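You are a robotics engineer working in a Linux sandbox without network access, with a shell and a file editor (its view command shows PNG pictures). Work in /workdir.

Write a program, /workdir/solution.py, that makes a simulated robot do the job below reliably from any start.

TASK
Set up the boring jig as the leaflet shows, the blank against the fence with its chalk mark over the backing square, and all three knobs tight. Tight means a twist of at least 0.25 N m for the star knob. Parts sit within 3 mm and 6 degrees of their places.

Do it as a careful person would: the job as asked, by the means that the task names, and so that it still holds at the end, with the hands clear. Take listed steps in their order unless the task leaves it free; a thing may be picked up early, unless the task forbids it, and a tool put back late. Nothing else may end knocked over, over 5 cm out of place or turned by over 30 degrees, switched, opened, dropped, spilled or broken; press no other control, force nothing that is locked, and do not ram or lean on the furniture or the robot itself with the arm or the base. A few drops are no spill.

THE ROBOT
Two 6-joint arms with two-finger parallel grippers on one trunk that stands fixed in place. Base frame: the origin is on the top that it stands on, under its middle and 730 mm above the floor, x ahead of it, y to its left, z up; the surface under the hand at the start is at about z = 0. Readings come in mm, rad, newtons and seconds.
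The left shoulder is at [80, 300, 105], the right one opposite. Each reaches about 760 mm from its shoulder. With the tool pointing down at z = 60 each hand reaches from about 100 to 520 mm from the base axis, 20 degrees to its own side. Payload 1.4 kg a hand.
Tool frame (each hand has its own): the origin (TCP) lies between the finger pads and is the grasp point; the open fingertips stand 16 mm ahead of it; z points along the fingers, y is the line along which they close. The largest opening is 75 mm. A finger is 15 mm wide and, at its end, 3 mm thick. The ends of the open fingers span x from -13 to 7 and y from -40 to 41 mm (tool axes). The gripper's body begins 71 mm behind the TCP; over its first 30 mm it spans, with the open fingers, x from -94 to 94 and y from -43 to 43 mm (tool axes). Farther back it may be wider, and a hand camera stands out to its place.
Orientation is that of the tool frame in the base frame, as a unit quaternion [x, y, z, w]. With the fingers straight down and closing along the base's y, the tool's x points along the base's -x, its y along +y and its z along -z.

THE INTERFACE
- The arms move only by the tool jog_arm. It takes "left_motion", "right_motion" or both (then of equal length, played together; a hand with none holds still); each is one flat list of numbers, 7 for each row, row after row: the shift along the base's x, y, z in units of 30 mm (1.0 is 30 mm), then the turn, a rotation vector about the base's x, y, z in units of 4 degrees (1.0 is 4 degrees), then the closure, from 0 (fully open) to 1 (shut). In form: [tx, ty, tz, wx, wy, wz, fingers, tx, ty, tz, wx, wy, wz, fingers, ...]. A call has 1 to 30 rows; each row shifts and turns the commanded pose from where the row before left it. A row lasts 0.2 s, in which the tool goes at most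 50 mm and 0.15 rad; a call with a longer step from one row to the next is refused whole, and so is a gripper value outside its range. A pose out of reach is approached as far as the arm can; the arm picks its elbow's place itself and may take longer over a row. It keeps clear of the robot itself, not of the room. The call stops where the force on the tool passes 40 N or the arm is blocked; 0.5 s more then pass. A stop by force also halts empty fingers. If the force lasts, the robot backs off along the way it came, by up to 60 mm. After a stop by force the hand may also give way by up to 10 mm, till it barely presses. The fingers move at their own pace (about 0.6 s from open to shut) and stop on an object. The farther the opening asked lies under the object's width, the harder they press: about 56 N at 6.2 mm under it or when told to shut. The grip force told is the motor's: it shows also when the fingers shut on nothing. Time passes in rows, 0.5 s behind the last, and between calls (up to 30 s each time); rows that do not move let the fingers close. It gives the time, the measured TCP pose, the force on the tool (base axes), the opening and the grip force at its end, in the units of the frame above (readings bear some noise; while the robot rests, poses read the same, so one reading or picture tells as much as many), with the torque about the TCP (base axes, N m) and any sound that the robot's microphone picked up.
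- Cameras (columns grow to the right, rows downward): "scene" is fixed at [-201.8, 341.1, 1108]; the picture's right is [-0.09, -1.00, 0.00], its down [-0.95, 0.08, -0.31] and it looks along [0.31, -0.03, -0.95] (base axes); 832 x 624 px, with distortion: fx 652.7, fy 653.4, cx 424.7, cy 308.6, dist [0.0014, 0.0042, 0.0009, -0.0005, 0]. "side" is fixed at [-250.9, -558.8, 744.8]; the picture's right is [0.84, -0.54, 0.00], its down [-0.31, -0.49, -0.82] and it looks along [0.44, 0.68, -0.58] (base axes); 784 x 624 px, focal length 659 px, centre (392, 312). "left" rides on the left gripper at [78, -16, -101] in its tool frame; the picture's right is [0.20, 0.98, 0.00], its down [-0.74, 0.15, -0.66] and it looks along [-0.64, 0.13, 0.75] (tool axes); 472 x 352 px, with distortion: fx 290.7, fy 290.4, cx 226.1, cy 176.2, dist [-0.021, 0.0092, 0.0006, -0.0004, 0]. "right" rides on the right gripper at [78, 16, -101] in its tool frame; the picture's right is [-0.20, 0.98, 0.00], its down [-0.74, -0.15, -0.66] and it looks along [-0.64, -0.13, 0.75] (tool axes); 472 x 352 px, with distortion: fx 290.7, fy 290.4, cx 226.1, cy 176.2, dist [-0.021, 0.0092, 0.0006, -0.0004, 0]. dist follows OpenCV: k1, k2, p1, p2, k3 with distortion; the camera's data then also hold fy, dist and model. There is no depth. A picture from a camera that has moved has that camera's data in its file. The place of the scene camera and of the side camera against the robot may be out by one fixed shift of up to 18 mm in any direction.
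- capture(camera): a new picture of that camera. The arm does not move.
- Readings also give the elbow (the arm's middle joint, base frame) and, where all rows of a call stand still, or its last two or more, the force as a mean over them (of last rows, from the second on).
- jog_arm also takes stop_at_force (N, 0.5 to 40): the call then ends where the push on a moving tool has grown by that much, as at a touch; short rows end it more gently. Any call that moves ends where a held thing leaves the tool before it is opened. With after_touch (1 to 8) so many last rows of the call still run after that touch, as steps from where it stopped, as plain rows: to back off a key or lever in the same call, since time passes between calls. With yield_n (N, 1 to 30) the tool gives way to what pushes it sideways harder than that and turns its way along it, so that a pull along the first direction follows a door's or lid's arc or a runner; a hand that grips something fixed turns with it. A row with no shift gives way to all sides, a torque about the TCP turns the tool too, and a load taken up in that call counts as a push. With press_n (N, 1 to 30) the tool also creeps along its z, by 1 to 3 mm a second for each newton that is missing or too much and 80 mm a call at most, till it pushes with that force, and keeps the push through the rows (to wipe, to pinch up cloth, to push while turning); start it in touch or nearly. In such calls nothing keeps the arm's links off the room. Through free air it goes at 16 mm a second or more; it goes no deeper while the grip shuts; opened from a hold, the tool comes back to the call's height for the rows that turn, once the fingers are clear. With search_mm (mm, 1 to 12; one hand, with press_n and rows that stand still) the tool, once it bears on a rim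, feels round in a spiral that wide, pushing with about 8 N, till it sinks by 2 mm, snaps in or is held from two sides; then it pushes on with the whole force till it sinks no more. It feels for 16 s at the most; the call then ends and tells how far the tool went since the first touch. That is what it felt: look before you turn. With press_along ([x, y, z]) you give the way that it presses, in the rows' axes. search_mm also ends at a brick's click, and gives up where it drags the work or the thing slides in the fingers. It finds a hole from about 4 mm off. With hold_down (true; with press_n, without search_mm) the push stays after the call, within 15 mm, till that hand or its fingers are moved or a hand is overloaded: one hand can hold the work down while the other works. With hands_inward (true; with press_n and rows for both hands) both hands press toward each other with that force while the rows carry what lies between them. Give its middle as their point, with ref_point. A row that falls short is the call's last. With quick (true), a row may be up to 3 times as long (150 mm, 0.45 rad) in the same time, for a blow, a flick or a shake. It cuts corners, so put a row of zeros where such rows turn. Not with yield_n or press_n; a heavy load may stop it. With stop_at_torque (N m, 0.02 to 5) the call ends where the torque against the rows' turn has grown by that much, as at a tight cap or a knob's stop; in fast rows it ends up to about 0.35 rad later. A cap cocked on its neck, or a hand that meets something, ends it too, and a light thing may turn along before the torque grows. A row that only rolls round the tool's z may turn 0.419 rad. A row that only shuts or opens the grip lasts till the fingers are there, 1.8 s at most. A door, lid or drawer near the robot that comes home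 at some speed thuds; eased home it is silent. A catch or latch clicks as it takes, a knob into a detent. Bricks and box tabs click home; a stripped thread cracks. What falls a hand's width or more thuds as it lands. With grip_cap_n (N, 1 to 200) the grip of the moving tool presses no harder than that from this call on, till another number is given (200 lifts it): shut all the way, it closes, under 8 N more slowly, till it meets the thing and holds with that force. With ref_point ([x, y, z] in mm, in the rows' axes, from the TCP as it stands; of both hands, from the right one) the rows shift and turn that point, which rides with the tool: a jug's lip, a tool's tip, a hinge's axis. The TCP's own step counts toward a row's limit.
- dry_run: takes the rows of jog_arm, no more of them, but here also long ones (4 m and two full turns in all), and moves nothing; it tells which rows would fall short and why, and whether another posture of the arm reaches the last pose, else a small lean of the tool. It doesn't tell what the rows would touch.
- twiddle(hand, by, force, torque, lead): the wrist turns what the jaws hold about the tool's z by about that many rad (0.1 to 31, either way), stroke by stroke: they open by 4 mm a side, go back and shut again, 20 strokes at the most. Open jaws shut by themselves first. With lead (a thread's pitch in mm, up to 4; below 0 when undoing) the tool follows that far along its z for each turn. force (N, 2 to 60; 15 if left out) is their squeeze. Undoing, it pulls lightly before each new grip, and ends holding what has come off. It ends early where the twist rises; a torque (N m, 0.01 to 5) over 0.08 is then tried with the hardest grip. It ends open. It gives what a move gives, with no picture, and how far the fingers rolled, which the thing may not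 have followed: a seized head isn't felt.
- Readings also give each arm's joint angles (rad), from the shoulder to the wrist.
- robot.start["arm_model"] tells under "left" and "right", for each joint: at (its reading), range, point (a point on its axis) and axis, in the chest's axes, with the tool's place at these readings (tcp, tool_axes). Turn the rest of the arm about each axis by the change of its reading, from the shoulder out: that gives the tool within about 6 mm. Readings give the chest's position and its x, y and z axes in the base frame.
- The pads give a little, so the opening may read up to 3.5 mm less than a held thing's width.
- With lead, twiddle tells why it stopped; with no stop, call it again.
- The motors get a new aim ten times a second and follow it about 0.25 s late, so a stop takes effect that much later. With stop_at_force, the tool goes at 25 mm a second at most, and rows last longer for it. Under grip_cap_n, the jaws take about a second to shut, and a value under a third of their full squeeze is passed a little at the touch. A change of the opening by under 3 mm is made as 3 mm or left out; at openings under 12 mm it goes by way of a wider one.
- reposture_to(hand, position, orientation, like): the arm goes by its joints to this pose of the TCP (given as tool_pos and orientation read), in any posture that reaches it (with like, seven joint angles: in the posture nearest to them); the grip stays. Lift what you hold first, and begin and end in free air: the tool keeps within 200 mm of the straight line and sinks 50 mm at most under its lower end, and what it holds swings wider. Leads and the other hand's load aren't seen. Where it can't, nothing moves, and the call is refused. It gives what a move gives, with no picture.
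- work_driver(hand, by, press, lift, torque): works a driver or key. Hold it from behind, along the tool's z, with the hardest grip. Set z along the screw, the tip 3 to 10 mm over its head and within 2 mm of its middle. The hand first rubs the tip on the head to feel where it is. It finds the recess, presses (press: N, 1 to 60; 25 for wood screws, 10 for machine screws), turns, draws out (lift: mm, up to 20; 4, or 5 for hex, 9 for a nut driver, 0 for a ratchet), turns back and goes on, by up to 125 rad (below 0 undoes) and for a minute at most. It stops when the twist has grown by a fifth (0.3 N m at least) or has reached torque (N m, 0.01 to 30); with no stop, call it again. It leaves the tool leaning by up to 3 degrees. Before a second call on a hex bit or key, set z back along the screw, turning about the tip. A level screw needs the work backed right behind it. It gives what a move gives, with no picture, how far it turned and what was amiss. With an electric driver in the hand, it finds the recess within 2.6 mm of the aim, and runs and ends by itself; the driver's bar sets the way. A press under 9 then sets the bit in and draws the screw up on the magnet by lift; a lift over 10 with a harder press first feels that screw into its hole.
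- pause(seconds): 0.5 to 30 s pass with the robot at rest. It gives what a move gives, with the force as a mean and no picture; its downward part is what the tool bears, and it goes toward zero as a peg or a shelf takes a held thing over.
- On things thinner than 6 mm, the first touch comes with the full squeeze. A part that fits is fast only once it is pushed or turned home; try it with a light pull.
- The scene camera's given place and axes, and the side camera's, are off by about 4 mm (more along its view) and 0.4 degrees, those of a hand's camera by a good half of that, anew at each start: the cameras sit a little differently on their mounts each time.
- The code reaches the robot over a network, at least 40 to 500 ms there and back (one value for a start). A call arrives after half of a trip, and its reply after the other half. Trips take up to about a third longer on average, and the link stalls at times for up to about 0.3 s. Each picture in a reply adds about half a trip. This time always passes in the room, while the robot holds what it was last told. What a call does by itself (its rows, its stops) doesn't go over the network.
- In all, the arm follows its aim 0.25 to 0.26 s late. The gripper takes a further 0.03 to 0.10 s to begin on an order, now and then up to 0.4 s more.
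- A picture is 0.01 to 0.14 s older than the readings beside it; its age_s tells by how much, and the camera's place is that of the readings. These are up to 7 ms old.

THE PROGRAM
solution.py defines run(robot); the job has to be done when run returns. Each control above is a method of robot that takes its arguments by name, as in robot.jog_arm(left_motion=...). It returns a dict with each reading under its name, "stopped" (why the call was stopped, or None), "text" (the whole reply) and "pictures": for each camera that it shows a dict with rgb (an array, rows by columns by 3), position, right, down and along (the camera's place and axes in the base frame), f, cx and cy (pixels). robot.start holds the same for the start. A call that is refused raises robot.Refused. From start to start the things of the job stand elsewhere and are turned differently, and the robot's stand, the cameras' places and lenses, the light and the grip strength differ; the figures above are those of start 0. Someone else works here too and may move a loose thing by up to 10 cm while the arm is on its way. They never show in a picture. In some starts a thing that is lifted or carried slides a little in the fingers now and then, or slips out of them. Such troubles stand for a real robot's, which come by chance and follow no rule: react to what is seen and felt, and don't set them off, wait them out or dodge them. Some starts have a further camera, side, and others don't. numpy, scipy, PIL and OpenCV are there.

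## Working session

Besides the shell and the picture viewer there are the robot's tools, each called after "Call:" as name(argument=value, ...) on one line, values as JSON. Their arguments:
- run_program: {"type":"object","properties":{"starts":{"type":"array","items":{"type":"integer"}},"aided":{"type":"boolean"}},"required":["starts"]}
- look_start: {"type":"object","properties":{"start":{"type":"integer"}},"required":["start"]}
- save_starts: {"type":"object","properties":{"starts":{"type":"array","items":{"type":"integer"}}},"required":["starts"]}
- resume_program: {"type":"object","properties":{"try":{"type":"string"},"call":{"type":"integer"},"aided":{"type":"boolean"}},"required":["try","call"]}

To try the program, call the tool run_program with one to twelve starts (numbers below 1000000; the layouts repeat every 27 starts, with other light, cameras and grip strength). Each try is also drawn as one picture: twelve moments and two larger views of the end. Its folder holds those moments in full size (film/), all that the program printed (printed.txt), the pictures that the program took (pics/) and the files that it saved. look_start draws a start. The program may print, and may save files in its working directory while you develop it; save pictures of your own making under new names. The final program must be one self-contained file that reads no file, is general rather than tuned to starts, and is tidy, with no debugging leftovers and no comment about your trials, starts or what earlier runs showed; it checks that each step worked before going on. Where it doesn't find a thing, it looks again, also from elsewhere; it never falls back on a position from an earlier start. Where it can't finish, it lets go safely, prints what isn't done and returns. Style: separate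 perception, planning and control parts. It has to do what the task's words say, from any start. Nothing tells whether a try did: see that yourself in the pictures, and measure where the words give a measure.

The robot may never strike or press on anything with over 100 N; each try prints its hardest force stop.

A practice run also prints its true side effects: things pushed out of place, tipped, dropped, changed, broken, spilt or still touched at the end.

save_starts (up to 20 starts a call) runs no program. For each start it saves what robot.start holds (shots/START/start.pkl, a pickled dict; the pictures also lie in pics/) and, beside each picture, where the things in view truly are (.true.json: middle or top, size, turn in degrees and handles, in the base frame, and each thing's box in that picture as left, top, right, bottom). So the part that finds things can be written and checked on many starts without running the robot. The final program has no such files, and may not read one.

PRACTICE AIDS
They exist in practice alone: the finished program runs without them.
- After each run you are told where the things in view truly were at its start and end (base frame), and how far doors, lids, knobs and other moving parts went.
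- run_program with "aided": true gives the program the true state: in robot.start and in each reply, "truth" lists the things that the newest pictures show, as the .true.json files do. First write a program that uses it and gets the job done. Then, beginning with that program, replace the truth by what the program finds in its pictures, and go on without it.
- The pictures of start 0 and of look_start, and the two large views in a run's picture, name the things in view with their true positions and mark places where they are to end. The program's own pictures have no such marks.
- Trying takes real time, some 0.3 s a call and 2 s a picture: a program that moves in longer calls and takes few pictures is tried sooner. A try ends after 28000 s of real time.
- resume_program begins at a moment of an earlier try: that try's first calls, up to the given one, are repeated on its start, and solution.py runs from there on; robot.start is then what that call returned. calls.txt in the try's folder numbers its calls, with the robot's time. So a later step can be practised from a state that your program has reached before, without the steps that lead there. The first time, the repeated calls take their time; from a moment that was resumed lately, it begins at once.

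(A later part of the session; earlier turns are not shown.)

```bash
cd /workdir && sed -n 1,330p src/8_planning.py
```

```text
# ======================================================================================
# Planning
# ======================================================================================

def offset(x=0., y=0., z=0., yaw=0.):
    """A nudge by so many mm and degrees."""
    return np.array([0, 0, yaw * DEG, x, y, z])


@dataclass(eq=False)
class Step:
    """One part to fit.

    seat: its pose in the base's frame. touch: how far above the seat it can first touch.
    stops: the offsets from the seat to which it may be lowered, the best first.
    onward: offsets from that stop through which it is then led before it is let go.
    leeway: how far above its seat it may be let go.
    ground: what the fingers must clear there.
    """
    kind: Kind
    seat: np.ndarray
    touch: float
    where: str = ""
    stops: tuple = (offset(),)
    onward: tuple = ()
    leeway: float = 2.
    ground: list = field(default_factory=lambda: BASE.shape.solids)

    @property
    def name(self):
        return f"{self.where} {self.kind.name}".strip()


THREAD_LENGTH, THREAD_PITCH = 5.4, 1.25
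LOOK_RISE = 13  # how far above its first touch a held part is looked at
RELEASE = 6  # how much wider than a part the fingers open to let it go
PUSH_GAP, PUSH_RISE = 5, 45  # how far behind a thing the fingers come down to push it, and from how high
KNOB_OPENING = 56  # at which the fingers can go round a knob


def leaflet_steps():
    """The parts in the leaflet's order.

    The blank comes down askew, clear of the pins, and is swung in between them to a finger's width from the fence.
    """
    def pair(kind, places, z, touch, **details):
        return [Step(kind, pose(at=(*place, z)), touch, where, **details) for place, where in zip(places, ("left", "right"))]

    thread = dict(stops=(offset(z=THREAD_LENGTH),), onward=(offset(yaw=-45), offset(yaw=-90)))
    return [Step(SQUARE, pose(at=(*POCKET, -6)), 12, ground=FINGER_NOTCHES + BASE.shape.solids[1:]),
            Step(FENCE, pose(at=(0, FENCE_STUDS[0][1], 15)), 40),
            *pair(WASHER, FENCE_STUDS, 31.5, 10, stops=(offset(z=3),), leeway=8.3),
            *pair(KNOB, FENCE_STUDS, 45, 7, **thread),
            *pair(PIN, INNER_HOLES, 2, 16, stops=(offset(), offset(z=7)), leeway=10.5),
            Step(HEEL, pose(at=(*HEEL_POCKET, 9)), 4),
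            Step(BLANK, pose(at=(5, 10.4, 11)), 22, stops=(offset(-0.5, -21.3, 1.5, 12),), leeway=4.5,
                 onward=(offset(3.5, 1.9, 0, -1), offset(1.9, 5.4, 0, -6), offset(0.5, 9.3, 0, -12),
                         offset(0.5, 9.3, -2.5, -12))),
            Step(BAR, pose(rot_z(np.pi / 2), (*CLAMP_STUD, 29)), 21),
            Step(KNOB, pose(at=(*CLAMP_STUD, 48)), 7, "clamp", **thread)]


def alike_poses(kind, T):
    """The poses in which a thing looks as it does at T."""
    count = kind.folds or 24
    flips = [np.eye(3)] if kind in (KNOB, PIN, BLANK) else [np.eye(3), rot_x(np.pi)]
    return [T @ pose(rot_z(2 * np.pi * k / count) @ flip) for flip in flips for k in range(count)]


def nearest_alike(kind, T, other):
    """Of the poses that look like T, the one that is turned the least against another."""
    T = max(alike_poses(kind, T), key=lambda option: np.trace(option[:3, :3].T @ other[:3, :3]))
    return T if kind.folds else pose(aligning(other[:3, 2], T[:3, 2]) @ other[:3, :3], T[:3, 3])


def tidied(kind, T):
    """The same placement, named so that the thing's z points up and a round thing's y lies level."""
    if kind not in (KNOB, PIN, BLANK) and T[2, 2] < -0.5:
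        T = T @ pose(rot_x(np.pi))
    if not kind.folds:
        T = T @ pose(rot_z(np.arctan2(T[2, 1], T[2, 0]) if abs(T[2, 2]) < 0.95 else -yaw_of(T)))
    return T


@dataclass(eq=False)
class Grasp:
    """The tool's pose in a thing's frame, the width it closes on and how much it is disliked."""
    T: np.ndarray
    width: float
    pitch: float
    cost: float


def make_grasps(widths, tips, pitches=(0, 12, -12, 24, -24, 35, -35, 45, -43), liked=0, shifts=(0,)):
    """Grasps from above: widths by yaw, the fingertips' heights in the thing, and leans toward the camera."""
    corners = np.array([(7, 0, 16.4), (-5.6, 0, 16.4)])
    grasps = []
    for (yaw, width), (rank, tip), pitch, shift in itertools.product(widths.items(), enumerate(tips), pitches, shifts):
        R = rot_z(yaw * DEG) @ TOOL_DOWN @ rot_y(-pitch * DEG)
        height = tip - ((corners - PINCH) @ R[2]).min()
        at = rot_z(yaw * DEG) @ (shift, 0, height) - R @ PINCH
        grasps.append(Grasp(pose(R, at), width, pitch, abs(pitch - liked) / 20 + rank + ((shift - shifts[0]) / 16) ** 2))
    return grasps


def side_grasps(widths, height):
    """Grasps from the side and from below, at a height on the axis of a thing that may have fallen over."""
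    turns = [(rot_z(yaw * DEG) @ TOOL_DOWN @ rot_y(-pitch * DEG), width, pitch)
             for yaw, width in widths.items() for pitch in range(60, 301, 15)]
    return [Grasp(pose(R, UP * height - R @ PINCH), width, pitch, 2.5) for R, width, pitch in turns]


def face_grasps(width):
    """Grasps of a knob that stands on edge, by its top and the end of its hub."""
    turns = [rot_z(spin * DEG) @ rot_x(np.pi / 2) @ rot_z(flip) for spin in range(0, 360, 15) for flip in (0, np.pi)]
    return [Grasp(pose(R, R @ (0, 0, -15)), width, 90, 3.5) for R in turns]


def all_round(width, step=15):
    return dict.fromkeys(range(0, 360, step), width)


PINCH = np.array([-1, 0, 10.])  # the point between the pads that a grasp brings to the thing's middle
KNOB_WIDTHS = {yaw: 38 if yaw % 60 == 0 else 42 for yaw in range(0, 360, 30)}
GRASPS = {
    SQUARE: make_grasps(all_round(50, 90), (-3,), shifts=(-2, 15, -15)),
    FENCE: make_grasps(all_round(40, 180), (-8,), (0, 8, 16, 24, -12, 35, -24), liked=16, shifts=(8, 25, -15, 50, -40)),
    WASHER: make_grasps(all_round(24), (-5, -2.2)),
    KNOB: make_grasps(KNOB_WIDTHS, (0.5, 4)) + side_grasps(KNOB_WIDTHS, 5) + face_grasps(24),
    PIN: make_grasps(all_round(20), (2, 6)) + side_grasps(all_round(20), 7),
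    HEEL: make_grasps({0: 24, 90: 36, 180: 24, 270: 36}, (-4,)),
    BLANK: make_grasps(all_round(46, 180), (-4,), shifts=(0, -15, 15, -45, 45)),
    BAR: make_grasps(all_round(28, 180), (-4,), shifts=(0, -15, 15, -35, 35)),
}


@dataclass
class Plan:
    """How one arm takes a thing to its stop, a pose in the base's frame at or near the step's seat."""
    arm: object
    grasp: Grasp
    opening: float
    step: Step
    stop: np.ndarray
    cost: float
    origin: np.ndarray

    @property
    def depth(self):
        """How far the thing sinks from its first touch to the stop."""
        return self.step.touch - self.stop[2, 3] + self.step.seat[2, 3]


@dataclass
class Push:
    """A push with shut fingers: the tool's pose just behind the thing, and how the thing is to shift."""
    arm: object
    start: np.ndarray
    shift: np.ndarray


def from_above(tool, steepest=56):
    """Whether the tool leans by less than so many degrees and closes about level."""
    return tool[2, 2] < -np.cos(steepest * DEG) and abs(tool[2, 1]) < 0.35


def pick_rise(thing, tool):
    """How far above its grasp the hand waits and looks."""
    top = apply(thing.T, thing.kind.shape.corners)[:, 2].max()
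    return max(top + 14 - apply(tool, (0, 0, 16.4))[2], 26)


def ball_gap(a, b):
    return (np.linalg.norm(a[:, None, :3] - b[:, :3], axis=2) - a[:, 3:] - b[:, 3]).min()


class Planner:
    """Chooses grasps, viewpoints and free paths."""

    def __init__(self, arms, world):
        self.arms, self.world = arms, world
        self.random = np.random.default_rng(0)
        self.shunned = []  # tool poses at which something went wrong

    def obstacles(self, *left_out):
        return self.world.solids(*left_out) + self.world.walls + STAND

    def clearance(self, arm, q, opening, solids, load=None, floor=0., other_arm=True):
        """The room left round an arm at the given joints; load is a set of points in the tool frame."""
        frames = arm.model.frames(q)
        spheres = arm_balls(frames, arm.sign)
        upper = len(LINK_BALLS[arm.sign][1])
        hand = [finger_points(opening)] + ([] if load is None else [load])
        hand = np.vstack([np.c_[points, np.zeros(len(points))] for points in hand]
                         + [np.c_[PALM_POINTS, np.full(len(PALM_POINTS), 5)]])
        hand[:, :3] = apply(frames[6], hand[:, :3])
        body = np.vstack([hand, spheres[upper:] + (0, 0, 0, 4)])
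        points, radii = body[:, :3], body[:, 3]
        room = min((points[:, 2] - radii).min() - floor, 40)
        low, high = (points - radii[:, None]).min(0), (points + radii[:, None]).max(0)
        for solid in solids:
            if max((solid.low - high).max(), (low - solid.high).max()) < room:
                room = min(room, (solid.gap(points) - radii).min())
        ends = np.vstack([hand[::7], spheres[-len(LINK_BALLS[arm.sign][6]):]])
        room = min(room, ball_gap(ends, spheres[:upper]))
        return min(room, self.apart(arm, q) - 10) if other_arm else room

    def apart(self, arm, q):
        """The gap between an arm at the given joints and the other arm."""
        other = self.other(arm)
        return ball_gap(self.arm_spheres(arm, q), self.arm_spheres(other, other.joints))

    def other(self, arm):
        return self.arms[1 - self.arms.index(arm)]

    def nearest_arm(self, thing):
        return min(self.arms, key=lambda arm: distance(arm.tool, thing.T) + (0 if arm.model.calibrated else 1000))

    @staticmethod
    def arm_spheres(arm, q):
        frames = arm.model.frames(q)
        hand = np.vstack([balls((-45, 0, -80), (-25, 0, -60), 80), balls((0, 0, -10), (0, 0, -10), 50)])
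        return np.vstack([arm_balls(frames, arm.sign), np.c_[apply(frames[6], hand[:, :3]), hand[:, 3]]])

    # ---- paths

    def lifted(self, arm, q, height, load):
        """Joints that bring the lowest point of the hand and its load up to a height, leaning out if need be."""
        tool = arm.model.tool(q)
        points = np.vstack([finger_points(FULL_OPENING)[::5]] + ([] if load is None else [load]))
        if apply(tool, points)[:, 2].min() >= height:
            return q
        across = np.cross(unit(np.r_[tool[:2, 3] - shoulder(arm.sign)[:2], 0]), UP)
        for lean, back in ((0, 0), (6, 0), (12, 0), (20, 0), (20, 30), (30, 60)):
            T = nudged(tool, np.r_[across * lean * DEG, back * np.cross(across, UP)])
            result = arm.model.joints_for(shifted(T, UP * (height - apply(T, points)[:, 2].min())))
            if result is not None:
                return result
        return None

    def route(self, arm, goal, opening, load=None, left_out=(), other_arm=True):
        """Joint waypoints of a free path from where the arm is to the goal, as low as may be, or None."""
        solids = self.obstacles(*left_out) + GUARDED
        margin = 12 if arm.model.calibrated else 30

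        def room(q):
            return self.clearance(arm, q, opening, solids, load, other_arm=other_arm)

        def free(path):
            for a, b in zip(path, path[1:]):
                count = int(np.abs((b - a) * (500, 450, 330, 240, 170, 130)).sum() / 18) + 1
                need = min(margin, room(a) - 1.5, room(b) - 1.5)
                if any(room(a + (b - a) * k / count) < need for k in range(1, count)):
                    return False
            return all(room(q) > min(margin, room(path[0]), room(path[-1])) - 1.5 for q in path[1:-1])

        start = arm.joints
        if distance(arm.tool, arm.model.tool(goal)) < 50 and free([start, goal]):
            return [goal]
        ends = []
        for height in (50, 72, 100, 125, 160)[0 if arm.model.calibrated else 2:]:
            a, b = self.lifted(arm, start, height, load), self.lifted(arm, goal, height, load)
            if a is not None and b is not None and free([start, a]) and free([b, goal]):
                ends.append((a, b))
                if free([a, b]):
                    return [a, b, goal]
        for attempt in range(120 if ends else 0):
            a, b = ends[-1 - attempt % min(len(ends), 2)]
            via = np.array([0, 0.05, 1.35, 1.45, np.pi / 2, 0]) + self.random.normal(size=6) * min(attempt / 60, 0.4)
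            shares = self.random.random(2) if attempt else (0.5, 0.5)
            via[[0, 5]] += (a + (b - a) * shares[0])[0], (a + (b - a) * shares[1])[5]
            via = np.clip(via, JOINT_LOW + 0.05, JOINT_HIGH - 0.05)
            first, last = np.r_[a[0], via[1:]], np.r_[b[0], via[1:]]
            for path in ([a, via, b], [a, first, last, b]):
                if min(room(q) for q in path[1:-1]) > margin and free(path):
                    return path + [goal]
        return None

    def parking(self, arm):
        """Joint poses in which an arm is drawn in and out of the way, the best first."""
        poses = [np.array([-swing * DEG, lift, elbow, 1.5, np.pi / 2, 0])
                 for swing in (50, 30, 10, -15, -40) for lift, elbow in ((-0.15, 1.6), (-0.5, 1.9))]
        solids = self.obstacles()
        return [q for q in poses if self.clearance(arm, q, FULL_OPENING, solids, arm.load_points, other_arm=False) > 35]

    def headroom(self, arm):
        """How far the hand has to rise before its fingers can open fully."""
        solids, openings = self.obstacles(), np.linspace(arm.opening, FULL_OPENING, 4)
        for rise in range(0, 72, 8):
            q = arm.model.joints_for(shifted(arm.tool, UP * rise))
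            if q is None:
                return max(rise - 8, 0)
            if all(self.clearance(arm, q, opening, solids, other_arm=False) > 5 for opening in openings):
                break
        return rise

    # ---- viewpoints

    def viewpoints(self, arm, point, ranges=(200, 250, 160), leans=(0, 18, -18, 35, -35), margin=15, left_out=()):
        """(cost, joints) from which the hand's camera has a point in plain view above the fingers."""
        mount = arm.model.mount
        sight = mount[:3, :3] @ unit(np.array([0, -0.3, 1]))
        solids = self.obstacles() + GUARDED
        blockers = [solid for solid in self.world.solids(*left_out) + STAND if solid.gap(point) > 0]
        out = unit(np.r_[point[:2] - shoulder(arm.sign)[:2], 0])
        options = []
        for yaw, lean, length in itertools.product(np.arange(0, 360, 30) * DEG, leans, ranges):
            R = turn(np.cross(out, UP) * lean * DEG) @ rot_z(yaw) @ TOOL_DOWN
            T = pose(R, point - R @ (mount[:3, 3] + length * sight))
            q = arm.model.joints_for(T)
            if q is not None and joint_room(q) > 0.03 and T[2, 3] > 55:
                slant = angle_between(R @ sight, -UP)
                options.append((abs(slant - 25 * DEG) * 2 + abs(length - ranges[0]) / 60 + abs(q[5]) * 0.25
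                                + 0.15 * np.abs(q - arm.joints).sum(), q))
        for cost, q in sorted(options, key=lambda option: option[0]):
            eye = apply(arm.model.tool(q), mount[:3, 3])
            if (not any(solid.hides(eye, point[None], 1)[0] for solid in blockers)
                    and self.clearance(arm, q, FULL_OPENING, solids, other_arm=False) > margin):
                yield cost, q

    def calibration_poses(self, arm, count=9):
        """Joint poses that show the base and differ from each other as much as they can."""
        base = self.world.base
        options = [option for spot in ((-70, 0), (0, -10), (70, 0))
                   for option in self.viewpoints(arm, apply(base.T, (*spot, 0)), (220, 280), (0, 15, -15, 30, 45), 36,
                                                 self.world.things) if option[0] < 3.4 and option[1][1] > -0.7]
        if not options:
            return []
        poses = np.array([q for _, q in sorted(options, key=lambda option: option[0])])
        scaled, chosen = poses * (2, 1.5, 1.5, 1.2, 2.5, 0.7), [0]
```

```bash
cd /workdir && sed -n 330,570p src/8_planning.py; cat src/5_search.py
```

```text
        scaled, chosen = poses * (2, 1.5, 1.5, 1.2, 2.5, 0.7), [0]
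        while len(chosen) < min(count, len(poses)):
            chosen.append(np.linalg.norm(scaled[:, None] - scaled[chosen], axis=2).min(1).argmax())
        order = chosen[:1]
        while len(order) < len(chosen):
            order.append(min(set(chosen) - set(order), key=lambda i: np.abs(poses[i] - poses[order[-1]]).sum()))
        return list(poses[order])

    # ---- grasps

    def stance(self, arm, tool, rise):
        """The joints at a pose and above it, and a cost for being near their limits; None if out of reach."""
        low = arm.model.joints_for(tool)
        high = None if low is None else arm.model.joints_for(shifted(tool, UP * rise))
        if high is None:
            return None
        room = min(joint_room(low), joint_room(high))
        return None if room < 0.03 else (low, high, 4 * max(0.2 - room, 0) + 1.5 * max(0.7 - low[2], 0))

    def dislike(self, tool):
        """The cost of a tool pose for leaning and for being like one at which something went wrong."""
        return 2 * (1 + tool[2, 2]) + 2 * sum(distance(tool, T) < 20 and np.trace(tool[:3, :3].T @ T[:3, :3]) > 2.75
                                              for T in self.shunned)

    def turning_range(self, arm, tool, centre):
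        """The widest span of turns about the upright through a point that the tool can make, as (from, to)."""
        solids = self.obstacles() + GUARDED

        def possible(angle):
            stance = self.stance(arm, swung(tool, centre, angle), 8)
            return stance is not None and self.clearance(arm, stance[0], KNOB_OPENING, solids, other_arm=False) > 3

        def limit(sign):
            return [0., *itertools.takewhile(possible, sign * np.arange(24) * 10 * DEG)][-1]

        return limit(-1), limit(1)

    def wrench(self, knob):
        """(arm, grasp, span of turns): the way to grip a knob on its stud that gives the longest strokes, or None."""
        options = []
        for arm, grasp in itertools.product(self.arms, GRASPS[KNOB]):
            tool = knob.T @ grasp.T
            stance = self.stance(arm, tool, 26) if grasp.width < 40 and grasp.cost < 1 else None
            if stance:
                cost = 3 * grasp.cost + self.dislike(tool) + (0 if arm.model.calibrated else 2)
                options.append((cost + stance[2] + 0.2 * abs(arm.sign * stance[0][5] + 1.6), cost, arm, grasp))
        best = (np.inf, None)
        for _, cost, arm, grasp in sorted(options, key=lambda option: option[0]):
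            if cost < best[0] - 0.5:
                low, high = self.turning_range(arm, knob.T @ grasp.T, knob.T[:3, 3])
                cost += 4 - (high - low + 0.02) // (60 * DEG)
                best = (cost, (arm, grasp, (low, high))) if high - low > 65 * DEG and cost < best[0] else best
        return best[1]

    def placing(self, arm, goal, step):
        """The joints at a goal and the cost of putting a thing there; None if that cannot be done."""
        upright = from_above(goal, 15 if step.kind is KNOB and step.touch else 56)
        stance = upright and self.stance(arm, goal, step.touch + LOOK_RISE)
        if not stance:
            return None
        overhang = max(self.world.base.solids()[0].gap(np.r_[apply(goal, (-60, 0, 20))[:2], 20]) + 20, 0)
        return stance[0], stance[2] + overhang / 50 + self.dislike(goal) + (0 if arm.model.calibrated else 3)

    def put_room(self, arm, grasp, step, stop, solids):
        """The room round the hand on its way down to a stop and onward from there; negative if out of reach."""
        stances = [self.stance(arm, self.world.base.T @ nudged(stop, nudge) @ grasp.T, step.touch + LOOK_RISE)
                   for nudge in (offset(), *step.onward)]
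        if not all(stances):
            return -1.
        return min(self.clearance(arm, q, grasp.width + RELEASE, solids, other_arm=False)
                   for stance in stances for q in stance[:2])

    def transfer(self, thing, steps, suits=lambda plan: True):
        """The best plan to take a thing to a stop of one of the steps with a single grasp, or None."""
        if not steps:
            return None
        base, kind = self.world.base, thing.kind
        near = [solid.moved(pose(at=-UP * (2 if kind is WASHER else 0))) for solid in self.obstacles()]  # tips may graze
        far = self.obstacles(thing, base) + [solid.moved(base.T) for solid in steps[0].ground]
        stops = [(step, nudged(seat, nudge), min(rank, 1)) for step in steps for seat in alike_poses(kind, step.seat)
                 for rank, nudge in enumerate(step.stops)]
        targets = base.T @ np.array([stop for _, stop, _ in stops])
        options, placings = [], {}
        for arm, grasp in itertools.product(self.arms, GRASPS[kind]):
            tool = thing.T @ grasp.T
            pick = from_above(tool) and self.stance(arm, tool, pick_rise(thing, tool))
            if not pick:
                continue
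            cost, goals = grasp.cost + pick[2] + self.dislike(tool), targets @ grasp.T
            for i in np.flatnonzero((goals[:, 2, 2] < -0.5) & (np.abs(goals[:, 2, 1]) < 0.4)):
                (step, stop, rank), goal = stops[i], goals[i]
                key = (arm.sign, (np.round(goal[:3], 2) + 0).tobytes())
                if key not in placings:
                    placings[key] = self.placing(arm, goal, step)
                if placings[key]:
                    q, awkward = placings[key]
                    options.append((cost + awkward + rank + 0.1 * abs(pick[0][5] - q[5]), arm, grasp, pick, key, step, stop))
        best, rooms, allowed = None, {}, {}
        for cost, arm, grasp, pick, key, step, stop in sorted(options, key=lambda option: option[0]):
            if best and cost > best.cost - 0.2:
                break
            if (arm, grasp) not in rooms:
                rooms[arm, grasp] = self.pick_room(arm, grasp, pick, near)
            room, opening = rooms[arm, grasp]
            if room < 0.8:
                continue
            if key not in rooms:
                rooms[key] = self.put_room(arm, grasp, step, stop, far)
            plan = Plan(arm, grasp, opening, step, stop, cost + max(6 - room, 0) / 2 + max(4 - rooms[key], 0) / 2, thing.T)
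            if rooms[key] >= 0.8 and (best is None or plan.cost < best.cost) and suits(plan):
                if (arm, grasp) not in allowed:
                    allowed[arm, grasp] = self.guard_allows(arm, pick, opening)
                best = plan if allowed[arm, grasp] else best
        return best

    def way_back(self, plan):
        """A plan that lays the held thing down again: a small one on the base, else where it came from."""
        arm, base, thing = plan.arm, self.world.base.T, plan.arm.load
        origin = inverse(base) @ plan.origin
        options = [(np.inf, Step(thing.kind, origin, 0), origin)]
        for step in self.stopovers(thing) if thing.kind.shape.radius < 40 else ():
            for stop in alike_poses(thing.kind, nudged(step.seat, step.stops[0])):
                placing = self.placing(arm, base @ stop @ plan.grasp.T, step)
                if placing:
                    options.append((placing[1] + 0.3 * np.abs(placing[0] - arm.joints).sum(), step, stop))
        for cost, step, stop in sorted(options, key=lambda option: option[0]):
            if cost == np.inf or self.put_room(arm, plan.grasp, step, stop, self.obstacles()) > 0.8:
                return replace(plan, step=step, stop=stop)

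    def next_move(self, thing, step):
        """The plan that seats a thing, or else one that lays it where a better grasp can follow; None if neither."""
        direct = self.transfer(thing, [step])
        if direct and direct.cost < 7:
            return direct
        onward, start = {}, thing.T

        def leads_on(plan):
            if plan.step not in onward:
                thing.T = self.world.base.T @ plan.step.seat
                onward[plan.step] = self.transfer(thing, [step])
                if not onward[plan.step] and plan.step.seat[2, 2] < 0.99:
                    onward[plan.step] = self.transfer(thing, self.stopovers(thing))
                thing.T = start
            return onward[plan.step] is not None and (not direct or onward[plan.step].cost < direct.cost - 2)

        for R, height in thing.kind.rests:
            if R[2, 2] > start[2, 2] - 0.2:  # it never ends less upright than it is
                plan = self.transfer(thing, self.stopovers(thing, R, height), leads_on)
                if plan or direct:
                    return plan or direct
        return None

    def pick_room(self, arm, grasp, stance, solids):
        """The room round the fingers at a grasp, with the opening that leaves the most."""
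        return max((min(self.clearance(arm, q, opening, solids, floor=-3, other_arm=False) for q in stance[:2]), opening)
                   for opening in (grasp.width + 15, grasp.width + 9))

    def guard_allows(self, arm, stance, opening):
        """Whether the robot's own guard lets the hand come down to a stance."""
        low, high = stance[:2]
        room = self.clearance(arm, low, opening, GUARDED + MAST, floor=-100, other_arm=False)
        return room > 20 or (room > -12 and arm.may_reach(high, low, opening))

    def stopovers(self, thing, R=np.eye(3), height=None):
        """Steps that put a thing down on the free front of the base between two grasps, upright or in another rest."""
        kind, base, upright = thing.kind, self.world.base, R[2, 2] > 0.99
        others = [solid for solid in self.world.solids(thing, base) + base.solids()[1:] if solid.high[2] > BASE_HEIGHT + 3]
        yaws = range(0, 360 // (kind.folds or 360) if upright else 360, 30)
        seats = [pose(rot_z(yaw * DEG) @ R, (*spot, height or kind.rests[0][1])) for spot in ((-85, -48), (103, -48))
                 for yaw in yaws]
        stops = [offset(z=5.5 if kind is WASHER else 0)]
        if kind is KNOB and upright and thing.T[2, 2] < 0.8:  # set down a little aslant, a knob rights itself
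            stops += [np.r_[20 * DEG * way, 0, 0, 0, 2.7] for way in circle(1, sides=12)]
        return [Step(kind, seat, 0, stops=stops) for seat in seats
                if all(solid.gap(apply(base.T @ seat, kind.points)).min() > 6 for solid in others)]

    # ---- pushes

    def push(self, thing, shift, leans=(0,), asides=(0,)):
        """How shut fingers can push a thing by a level shift, or None."""
        toward, points = unit(shift), apply(thing.T, thing.kind.points)
        across, fingers = np.cross(UP, toward), finger_points(0)
        floor, top = points[:, 2].min(), points[:, 2].max()
        own, solids = thing.solids(), self.obstacles(thing)
        options = []
        for arm, yaw, lean, aside in itertools.product(self.arms, np.arange(0, 360, 15) * DEG, leans, asides):
            out = unit(np.r_[thing.T[:2, 3] - shoulder(arm.sign)[:2], 0])
            R = turn(np.cross(out, UP) * lean * DEG) @ rot_z(np.arctan2(toward[1], toward[0]) + yaw) @ TOOL_DOWN
            tips = fingers @ R.T
            lift = floor + min(7.5, 0.35 * (top - floor)) - tips[:, 2].min()
            tips = tips[tips[:, 2] + lift < top]
            lead = tips[tips @ toward > (tips @ toward).max() - 0.5].mean(0)
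            middle = np.r_[(thing.T[:3, 3] + aside * across - lead)[:2], lift]
            back = next(back for back in itertools.count(1.)
                        if min(solid.gap(tips + middle - back * toward).min() for solid in own) > 0)
            start = pose(R, middle - (back + PUSH_GAP) * toward)
            stances = [self.stance(arm, shifted(start, way), PUSH_RISE) for way in (0, shift + 12 * toward)]
            if all(stances) and (yaw - np.pi + 0.1) ** 2 > 0.5:  # the fingers' backs slope, so they would ride up
                cost = (stances[0][2] + abs(aside) / 10 + abs(lean) / 20 + abs(np.cos(yaw)) + self.dislike(start)
                        + (0 if arm.model.calibrated else 3))
                options.append((cost, Push(arm, start, shift), stances))
        best = (np.inf, None)
        for cost, push, stances in sorted(options, key=lambda option: option[0]):
            if cost < best[0]:
                room = min(self.clearance(push.arm, q, 0, solids, floor=-10, other_arm=False)
                           for stance in stances for q in stance[:2])
                cost += max(7 - room, 0)
                if room > 3 and cost < best[0] and self.guard_allows(push.arm, stances[0], 0):
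                    best = (cost, push)
        return best[1]

    def haul(self, thing):
        """A push that brings a thing which no grasp reaches out into the open, or None."""
        points = apply(thing.T, thing.kind.points)
        level = points[:, 2].min() + 2
        others = [solid for solid in self.world.solids(thing) if solid.high[2] > level + 2]
        tall = STAND + self.world.walls + [solid for solid in others if solid.high[2] > 120]

        def gap(solids, shift):
            return min(solid.gap(points + shift).min() for solid in solids)

        def ease_at(shift):
            reach = min(np.linalg.norm((thing.T[:3, 3] + shift - shoulder(arm.sign))[:2]) for arm in self.arms)
            return min(gap(tall, shift), 110) + min(gap(others, shift), 25) - max(reach - 400, 0) + min(reach - 200, 0)

        options = []
        for heading, length in itertools.product(range(0, 360, 30), (40, 70)):
            shift = rot_z(yaw_of(thing.T) + heading * DEG) @ (length, 0, 0)
            ends = thing.T[:3, 3] + shift + np.array([(0, 0, 0), *raised(circle(15, sides=4), 0)])
            stays_up = all(abs(self.world.floors(end)[0] - self.world.floors(thing.T[:3, 3])[0]) < 1 for end in ends)
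            need = min(gap(others + tall, 0), 10) - 1
            if stays_up and ends[0, 0] > 0 and all(gap(others + tall, shift * k / 5) > need for k in range(1, 6)):
                options.append((ease_at(shift) - ease_at(np.zeros(3)) - (8 if heading % 90 else 0), shift))
        for gain, shift in sorted(options, key=lambda option: -option[0]):
            push = self.push(thing, shift, (0, 15, -15, 30)) if gain > 8 else None
            if push:
                return push
        return None
# ======================================================================================
# Perception: finding things
# ======================================================================================

def log_colour(tone):
    """Warmth (red over blue), tint (both over green) and lightness of square-root encoded pixels, as logs."""
    red, green, blue = np.moveaxis(np.log(tone ** 2 * 255 + 4), -1, 0)
    return np.stack([red - blue, red + blue - 2 * green, green], -1)


def colour_odds(colours, colour, gloss=0.22):
    """How well bench-relative colours agree with one colour; shade makes a surface darker and warmer."""
    warmth, tint, light = np.moveaxis(colours - colour, -1, 0)
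    shade = np.maximum(-light, 0)
    spread = (((warmth - 0.12 * shade) / (0.055 + 0.15 * abs(colour[0]) + 0.04 * shade)) ** 2
              + (tint / (0.03 + 0.2 * abs(colour[1]))) ** 2 + (light / np.where(light < 0, 0.4, gloss)) ** 2)
    return (1 + spread / 8) ** -4


def likeness(colours, kind):
    """From 0 to 1: how sure it is that bench-relative colours belong to the kind."""
    odds = colour_odds(colours, kind.colour, 0.7 if kind is WASHER else 0.22)
    return odds / (odds + colour_odds(colours, (0, 0, 0)) + 0.06)


def bench_colour(view, covered):
    """The colour of the bench top where the given solids leave it bare, or None if too little of it shows."""
    grid = np.stack(np.meshgrid(np.arange(0, 500, 8.), np.arange(-800, 800, 8.), [0.]), -1).reshape(-1, 3)
    grid = grid[view.shows(view.pixels(grid)) & (view.depth(grid) > 50)]
    for solid in covered:
        grid = grid[~solid.hides(view.eye, grid, skin=-8)]
    if len(grid) < 150:
        return None
    colours = log_colour(sample(cv2.blur(view.tone, (5, 5)), view.pixels(grid)[:, None])[:, 0])
    middle = np.median(colours, axis=0)
    for width in (0.14, 0.07, 0.04):
        near = np.linalg.norm((colours - middle) * (1, 1, 0.1), axis=1) < width
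        middle = np.median(colours[near], axis=0) if near.any() else middle
    return middle


class Overhead:
    """A part of a picture redrawn on a level plane, where a thing's top keeps its shape wherever it lies."""

    def __init__(self, view, centre, extent, z, cell):
        self.view, self.z, self.cell = view, z, cell
        counts = np.ceil(np.broadcast_to(extent, 2) / cell).astype(int)
        self.corner = np.asarray(centre[:2]) - counts * cell
        xs, ys = (self.corner[k] + cell * np.arange(2 * counts[k] + 1) for k in (0, 1))
        points = np.stack(np.meshgrid(xs, ys, [z]), -1)[:, :, 0]
        uv = view.pixels(points)
        blur = 0.4 * cell * view.scale(np.r_[centre[:2], z])
        self.shown = view.shows(uv) & (view.depth(points) > 20)
        self.tone = sample(cv2.GaussianBlur(view.tone, (0, 0), blur) if blur > 0.6 else view.tone, uv)

    def cells(self, points):
        """Where the sight lines to the points cross the plane, in cells."""
        rays = points - self.view.eye
        crossing = self.view.eye[:2] + rays[:, :2] * (self.z - self.view.eye[2]) / np.minimum(rays[:, 2:], -5)
        return (crossing - self.corner) / self.cell

    def cover(self, solids):
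        """A mask of the cells in which the solids show."""
        mask = np.zeros(self.shown.shape, np.uint8)
        for solid in solids:
            outline = np.round(np.clip(self.cells(solid.corners), -2000, 2000) * 8).astype(np.int32)
            cv2.fillConvexPoly(mask, cv2.convexHull(outline), 1, shift=3)
        return mask

    def features(self, kind, others):
        """Three layers: likeness to the kind's colour, and the direction of edges as a doubled angle."""
        gx, gy = cv2.Sobel(self.tone, -1, 1, 0) / 4, cv2.Sobel(self.tone, -1, 0, 1) / 4
        energy = (gx * gx + gy * gy).sum(2) + 0.04 ** 2
        alike = likeness(log_colour(self.tone) - self.view.bench_colour, kind)
        layers = np.dstack([alike, (gx * gx - gy * gy).sum(2) / energy, 2 * (gx * gy).sum(2) / energy])
        layers[~self.shown] = (0.2, 0, 0)
        layers[cv2.dilate(self.cover(others), np.ones((3, 3), np.uint8)) > 0] = 0
        return cv2.GaussianBlur(layers.astype(np.float32), (0, 0), 0.7)

    def template(self, shape, T):
        """What the shape at T should give in the feature layers, and the cell of the template's corner."""
        spread = self.cells(apply(T, shape.corners))
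        low = np.floor(spread.min(0)).astype(int) - 5
        size = np.ceil(spread.max(0)).astype(int) + 6 - low
        inside = np.zeros(size[::-1], np.uint8)
        for solid in shape.solids:
            outline = np.round((self.cells(apply(T, solid.corners)) - low) * 8).astype(np.int32)
            cv2.fillConvexPoly(inside, cv2.convexHull(outline), 1, shift=3)
        core = cv2.erode(inside, np.ones((3, 3), np.uint8))
        ring = cv2.dilate(inside, np.ones((7, 7), np.uint8)) - inside
        layers = np.zeros((*inside.shape, 3), np.float32)
        layers[..., 0] = core / max(core.sum(), 1) - ring / ring.sum()
        eye = apply(inverse(T), self.view.eye)
        edges = shape.edges(eye)[::max(1, int(self.cell / 1.5))]
        for solid in shape.solids:
            edges = edges[~solid.hides(eye, edges[:, :3])]
        at = self.cells(apply(T, edges[:, :3]))
        dx, dy = unit(self.cells(apply(T, edges[:, :3] + 0.2 * edges[:, 3:])) - at).T
        u, v = np.round(at - low).astype(int).T
        np.add.at(layers[..., 1:], (v, u), np.c_[dy * dy - dx * dx, -2 * dx * dy] / len(edges))
        return layers, low


def search_cell(kind):
    """The cell size of an overhead picture that suits the kind."""
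    length, width = np.sort(np.ptp(kind.shape.corners, axis=0))[:0:-1]
    return float(np.clip(np.sqrt(length * width) / 22, 1.3, 8))


def resting_poses(kind, rest, at, floor=0., yaws=None):
    """The poses of a kind in one of its rests at a place, in steps of yaw that a search can tell apart."""
    R, height = rest
    upright = abs(R[2, 2]) > 0.99
    step = min(1.6 * search_cell(kind) / kind.shape.radius, 20 * DEG)
    if upright and not kind.folds:
        yaws = [0.]
    elif yaws is None:
        span = 2 * np.pi / (kind.folds if upright else 1)
        yaws = np.linspace(0, span, int(span / step) + 1, endpoint=False)
    else:
        yaws = np.linspace(*yaws, int((yaws[1] - yaws[0]) / step) + 2)
    spins = [0.] if upright or kind.folds < 6 else [0., np.pi / kind.folds]
    return [pose(rot_z(yaw) @ R @ rot_z(spin), (*at[:2], floor + height)) for yaw in yaws for spin in spins]


def best_matches(view, kind, poses, radius, count=1, others=(), by_colour=1.):
    """Slides each of the poses by up to the radius and gives the best (score, pose) pairs, apart from each other."""
    shape, first, cell = kind.shape, poses[0], search_cell(kind)
    top = apply(first, shape.corners)[:, 2].max()
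    z = top if abs(first[2, 2]) > 0.99 and kind is not BASE else first[2, 3]
    slide = np.ceil(np.broadcast_to(radius, 2) / cell).astype(int)
    slant = np.linalg.norm(first[:2, 3] - view.eye[:2]) / max(view.eye[2] - top, 30)
    border = shape.radius + min(1.5 * top * slant, 2 * shape.radius) + 8 * cell
    plane = Overhead(view, first[:3, 3], slide * cell + border, z, cell)
    features = plane.features(kind, others) * np.float32([by_colour, 1, 1])
    maps = np.zeros((len(poses), *(2 * slide[::-1] + 1)), np.float32)
    for i, T in enumerate(poses):
        if np.abs(plane.cells(apply(T, shape.corners)) - plane.cells(T[None, :3, 3])).max() < border / cell - 7:
            template, low = plane.template(shape, T)
            (u0, v0), (u1, v1) = low - slide, low + slide + template.shape[1::-1]
            if min(u0, v0) >= 0 and u1 <= features.shape[1] and v1 <= features.shape[0]:
                maps[i] = cv2.matchTemplate(features[v0:v1, u0:u1], template, cv2.TM_CCORR)
    which, scores = maps.argmax(0), maps.max(0)
    found = []
    for _ in range(count):
        v, u = np.unravel_index(scores.argmax(), scores.shape)
        found.append((float(scores[v, u]), shifted(poses[which[v, u]], np.r_[((u, v) - slide) * cell, 0])))
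        cv2.circle(scores, (int(u), int(v)), int(0.8 * shape.radius / cell), -1., -1)
    return found


def colour_contrast(view, kind, T, others=()):
    """How much more the shape's area has the kind's colour than its surroundings; the share and pixels of it in view."""
    inside, covered = np.zeros_like(view.hidden), np.zeros_like(view.hidden)
    for solid in kind.shape.solids:
        view.paint(inside, apply(T, solid.corners))
    for solid in others:
        view.paint(covered, solid.corners)
    area = cv2.contourArea(cv2.convexHull(view.pixels(apply(T, kind.shape.corners)).astype(np.float32)))
    width = int(np.clip(np.sqrt(area) / 8, 2, 8))
    ring = cv2.dilate(inside, np.ones((2 * width + 1,) * 2, np.uint8)) > cv2.dilate(inside, np.ones((3, 3), np.uint8))
    open_ = (view.hidden == 0) & (covered == 0)
    inside = (inside > 0) & open_
    if inside.sum() < 10:
        return 0., 0., 0
    means = [likeness(log_colour(view.tone[part]) - view.bench_colour, kind).sum() / max(part.sum(), 1)
             for part in (inside, ring & open_)]
    return means[0] - 0.7 * means[1], min(inside.sum() / area, 1.), inside.sum()


@dataclass
class Sighting:
    """A thing as one picture shows it; merit runs from 0 (not there) to about 1."""
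    T: np.ndarray
    merit: float
    support: float
    contrast: float
    share: float


def confirm(view, kind, T, prior, others=()):
    """Fits the kind near T and rates how well the picture bears it out."""
    reach = np.clip(2 * search_cell(kind) * view.scale(T[:3, 3]), 3, 8)
    fit = fit_shape([view], kind.shape, T, prior, others, (reach, 0.7 * reach, 2.5, 2, 2))
    contrast, share, area = colour_contrast(view, kind, fit.T, others)
    merit = fit.support / 0.7 * np.clip(contrast / 0.55, 0, 1.2) * min(1, 0.3 + 1.4 * max(share, area / 12000))
    return Sighting(fit.T, merit, fit.support, contrast, share)


def slid_lengthwise(view, kind, T, expected, others=()):
    """Slides a long thing along itself to where most of its edges show, which its long sides alone leave open."""
    def evidence(option):
        _, uv, normals = visible_edges(view, kind.shape, option, others, 1)
        offsets, contrast = nearest_edges(view, uv, normals, 2) if len(uv) else np.zeros((2, 0))
        return (edge_trust(contrast) / (1 + (offsets / 1.2) ** 2) ** 2 - 0.35).sum() - 0.03 * distance(option, expected)

    flips = [T, T @ pose(rot_z(np.pi))] if kind.folds == 1 else [T]
    reach = 0.9 * kind.shape.radius
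    return max((flip @ pose(at=(shift, 0, 0)) for flip in flips for shift in np.arange(-reach, reach, 1.5)), key=evidence)
```

```bash
cd /workdir && cat fn.sh s.sh; for d in runs/023_* runs/024_*; do echo "$d: $(grep -h ' pushed' $d/log.txt | tail -1)"; grep -h 'seen blank' $d/log.txt | tail -2; done; ls runs/024_start146 | head -30
```

```text
f () 
{ 
    awk -F/ -v a=$2 -v b=$3 '$1+0>=a && $1+0<=b' runs/$1/log.txt | grep -v 'travel\|settle' | cut -c1-${4:-150}
}
for r in "$@"; do echo -n "== $r"; awk '/STEP/{printf "\n%s %s %s:", $1,$3,$4} /gauge/{gsub(/[\[\]]/," "); printf " g%.1f",$5} /peck/{printf " p"} /TROUBLE/{printf " T"} / plan /{printf " <%s>", substr($3,1,1)}' runs/$r/log.txt | sed 's/ p p p p p/ P5/g' | tr '\n' '|' | sed 's/backing square/sq/; s/left /l/g; s/right /r/g; s/clamp /c/g; s/heel block/heel/; s/\/[0-9]* / /g'; echo; done
runs/023_start109: 
runs/023_start111: 439/1115     pushed 1.84 [-3.1 -0.4 -0.4]
443/1120   seen blank 0.72 250 [-0.06 -0.03 -0.44] free 0.75 [-0.03  0.19 -0.87] [0.41 0.2  0.22]
runs/023_start113: 752/1725     pushed 1.71 [-2.6 -1.8 -0.1]
756/1729   seen blank 0.58 393 [-0.14 -0.13 -0.65] free 0.63 [ 0.11  0.33 -1.41] [ 0.27 -0.3   0.29]
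runs/023_start114: 480/1172     pushed 0.06 [-6.5  2.  -0.7]
484/1176   seen blank 0.56 469 [-0.07  0.22 -0.38] free 0.6 [ 0.22  0.21 -0.61] [ 0.71 -1.15  0.55]
runs/023_start120: 479/1305     pushed 0.77 [-2.1 -2.  -0.3]
483/1310   seen blank 0.78 252 [-0.41 -1.07  0.41] free 0.81 [-0.51 -1.48  0.94] [ 0.05  0.28 -0.11]
runs/023_start121: 
runs/023_start132: 420/1053     pushed 1.09 [-4.2  0.6  0.1]
424/1058   seen blank 0.82 260 [-0.48 -0.81  0.25] free 0.82 [-0.48 -0.95  0.44] [-0.03 -0.18 -0.05]
runs/023_start134: 
runs/024_start135: 598/1507     pushed -0.16 [-0.8  1.3 -0.4]
602/1512   seen blank 0.37 255 [-1.47 -0.68 -0.04] free 0.45 [-1.7  -2.58  2.56] [-0.61 -1.82 -0.5 ]
runs/024_start136: 710/1520     pushed 2.31 [-1.3 -1.4 -0.1]
714/1523   seen blank 0.78 442 [ 0.09 -0.52 -0.41] free 0.78 [ 0.12 -0.49 -0.52] [-0.11  0.09 -0.15]
runs/024_start137: 437/1039     pushed 1.52 [-1.9 -0.3  0.3]
441/1044   seen blank 0.82 256 [-0.39 -0.76  0.3 ] free 0.84 [-0.43 -1.1   0.72] [-0.01  0.11 -0.07]
runs/024_start139: 
runs/024_start142: 506/1176     pushed 1.69 [-1.3 -0.4 -0.2]
510/1180   seen blank 0.56 257 [-0.14 -0.22  0.22] free 0.59 [ 0.42 -3.9   5.78] [-1.51 -1.95  0.27]
runs/024_start145: 585/1424     pushed 2.12 [-3.2 -1.9  0.4]
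589/1428   seen blank 0.57 426 [ 0.06 -0.91 -0.49] free 0.61 [ 0.17 -0.87 -0.79] [ 0.21 -0.72  0.12]
runs/024_start146: 438/1033     pushed -2.12 [-6.2  2.2  1.4]
442/1037   seen blank 0.31 487 [0.01 0.69 0.07] free 0.66 [-2.87  0.67 -0.33] [ 0.2  -0.05  0.66]
runs/024_start148: 543/1259     pushed 2.16 [-3.7 -4.9 -2.3]
547/1263   seen blank 0.67 446 [ 0.4  -0.67 -0.54] free 0.65 [ 0.48 -0.63 -0.73] [-0.03 -0.35  0.01]
runs/024_start149: 521/1220     pushed 2.83 [-1.3 -2.4  0.1]
525/1224   seen blank 0.74 399 [ 0.58  0.45 -0.16] free 0.74 [ 0.61  0.5  -0.26] [ 0.03 -0.03  0.28]
runs/024_start153: 561/1440     pushed -0.24 [-2.8  0.4  0.7]
565/1444   seen blank 0.67 463 [-0.89  0.17 -0.16] free 0.67 [-0.87  0.2  -0.23] [-0.01 -0.24  1.09]
runs/024_start155: 456/1088     pushed 1.88 [-1.4 -2.6 -0.5]
460/1093   seen blank 0.77 457 [ 0.06 -0.57 -0.53] free 0.78 [ 0.13 -0.5  -0.76] [ 0.07 -0.06  0.04]
runs/024_start158: 437/986     pushed 0.7 [-1.8 -0.7 -0.1]
441/990   seen blank 0.67 257 [-1.47 -0.07 -0.13] free 0.74 [-1.3  -1.84  2.49] [-0.78 -0.37 -0.21]
calibration_left.pkl
calls.txt
film
film.png
log.txt
o_0026_study.jpg
o_0030_study.jpg
o_0038_sight.jpg
o_0044_sight.jpg
o_0055_check.jpg
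o_0057_study.jpg
o_0059_study.jpg
o_0067_sight.jpg
o_0069_sight.jpg
o_0084_check.jpg
o_0087_study.jpg
o_0089_study.jpg
o_0099_sight.jpg
o_0104_sight.jpg
o_0112_check.jpg
o_0114_study.jpg
o_0116_study.jpg
o_0124_sight.jpg
o_0130_sight.jpg
o_0137_check.jpg
o_0139_study.jpg
o_0141_study.jpg
o_0149_sight.jpg
o_0154_sight.jpg
o_0227_study.jpg
```

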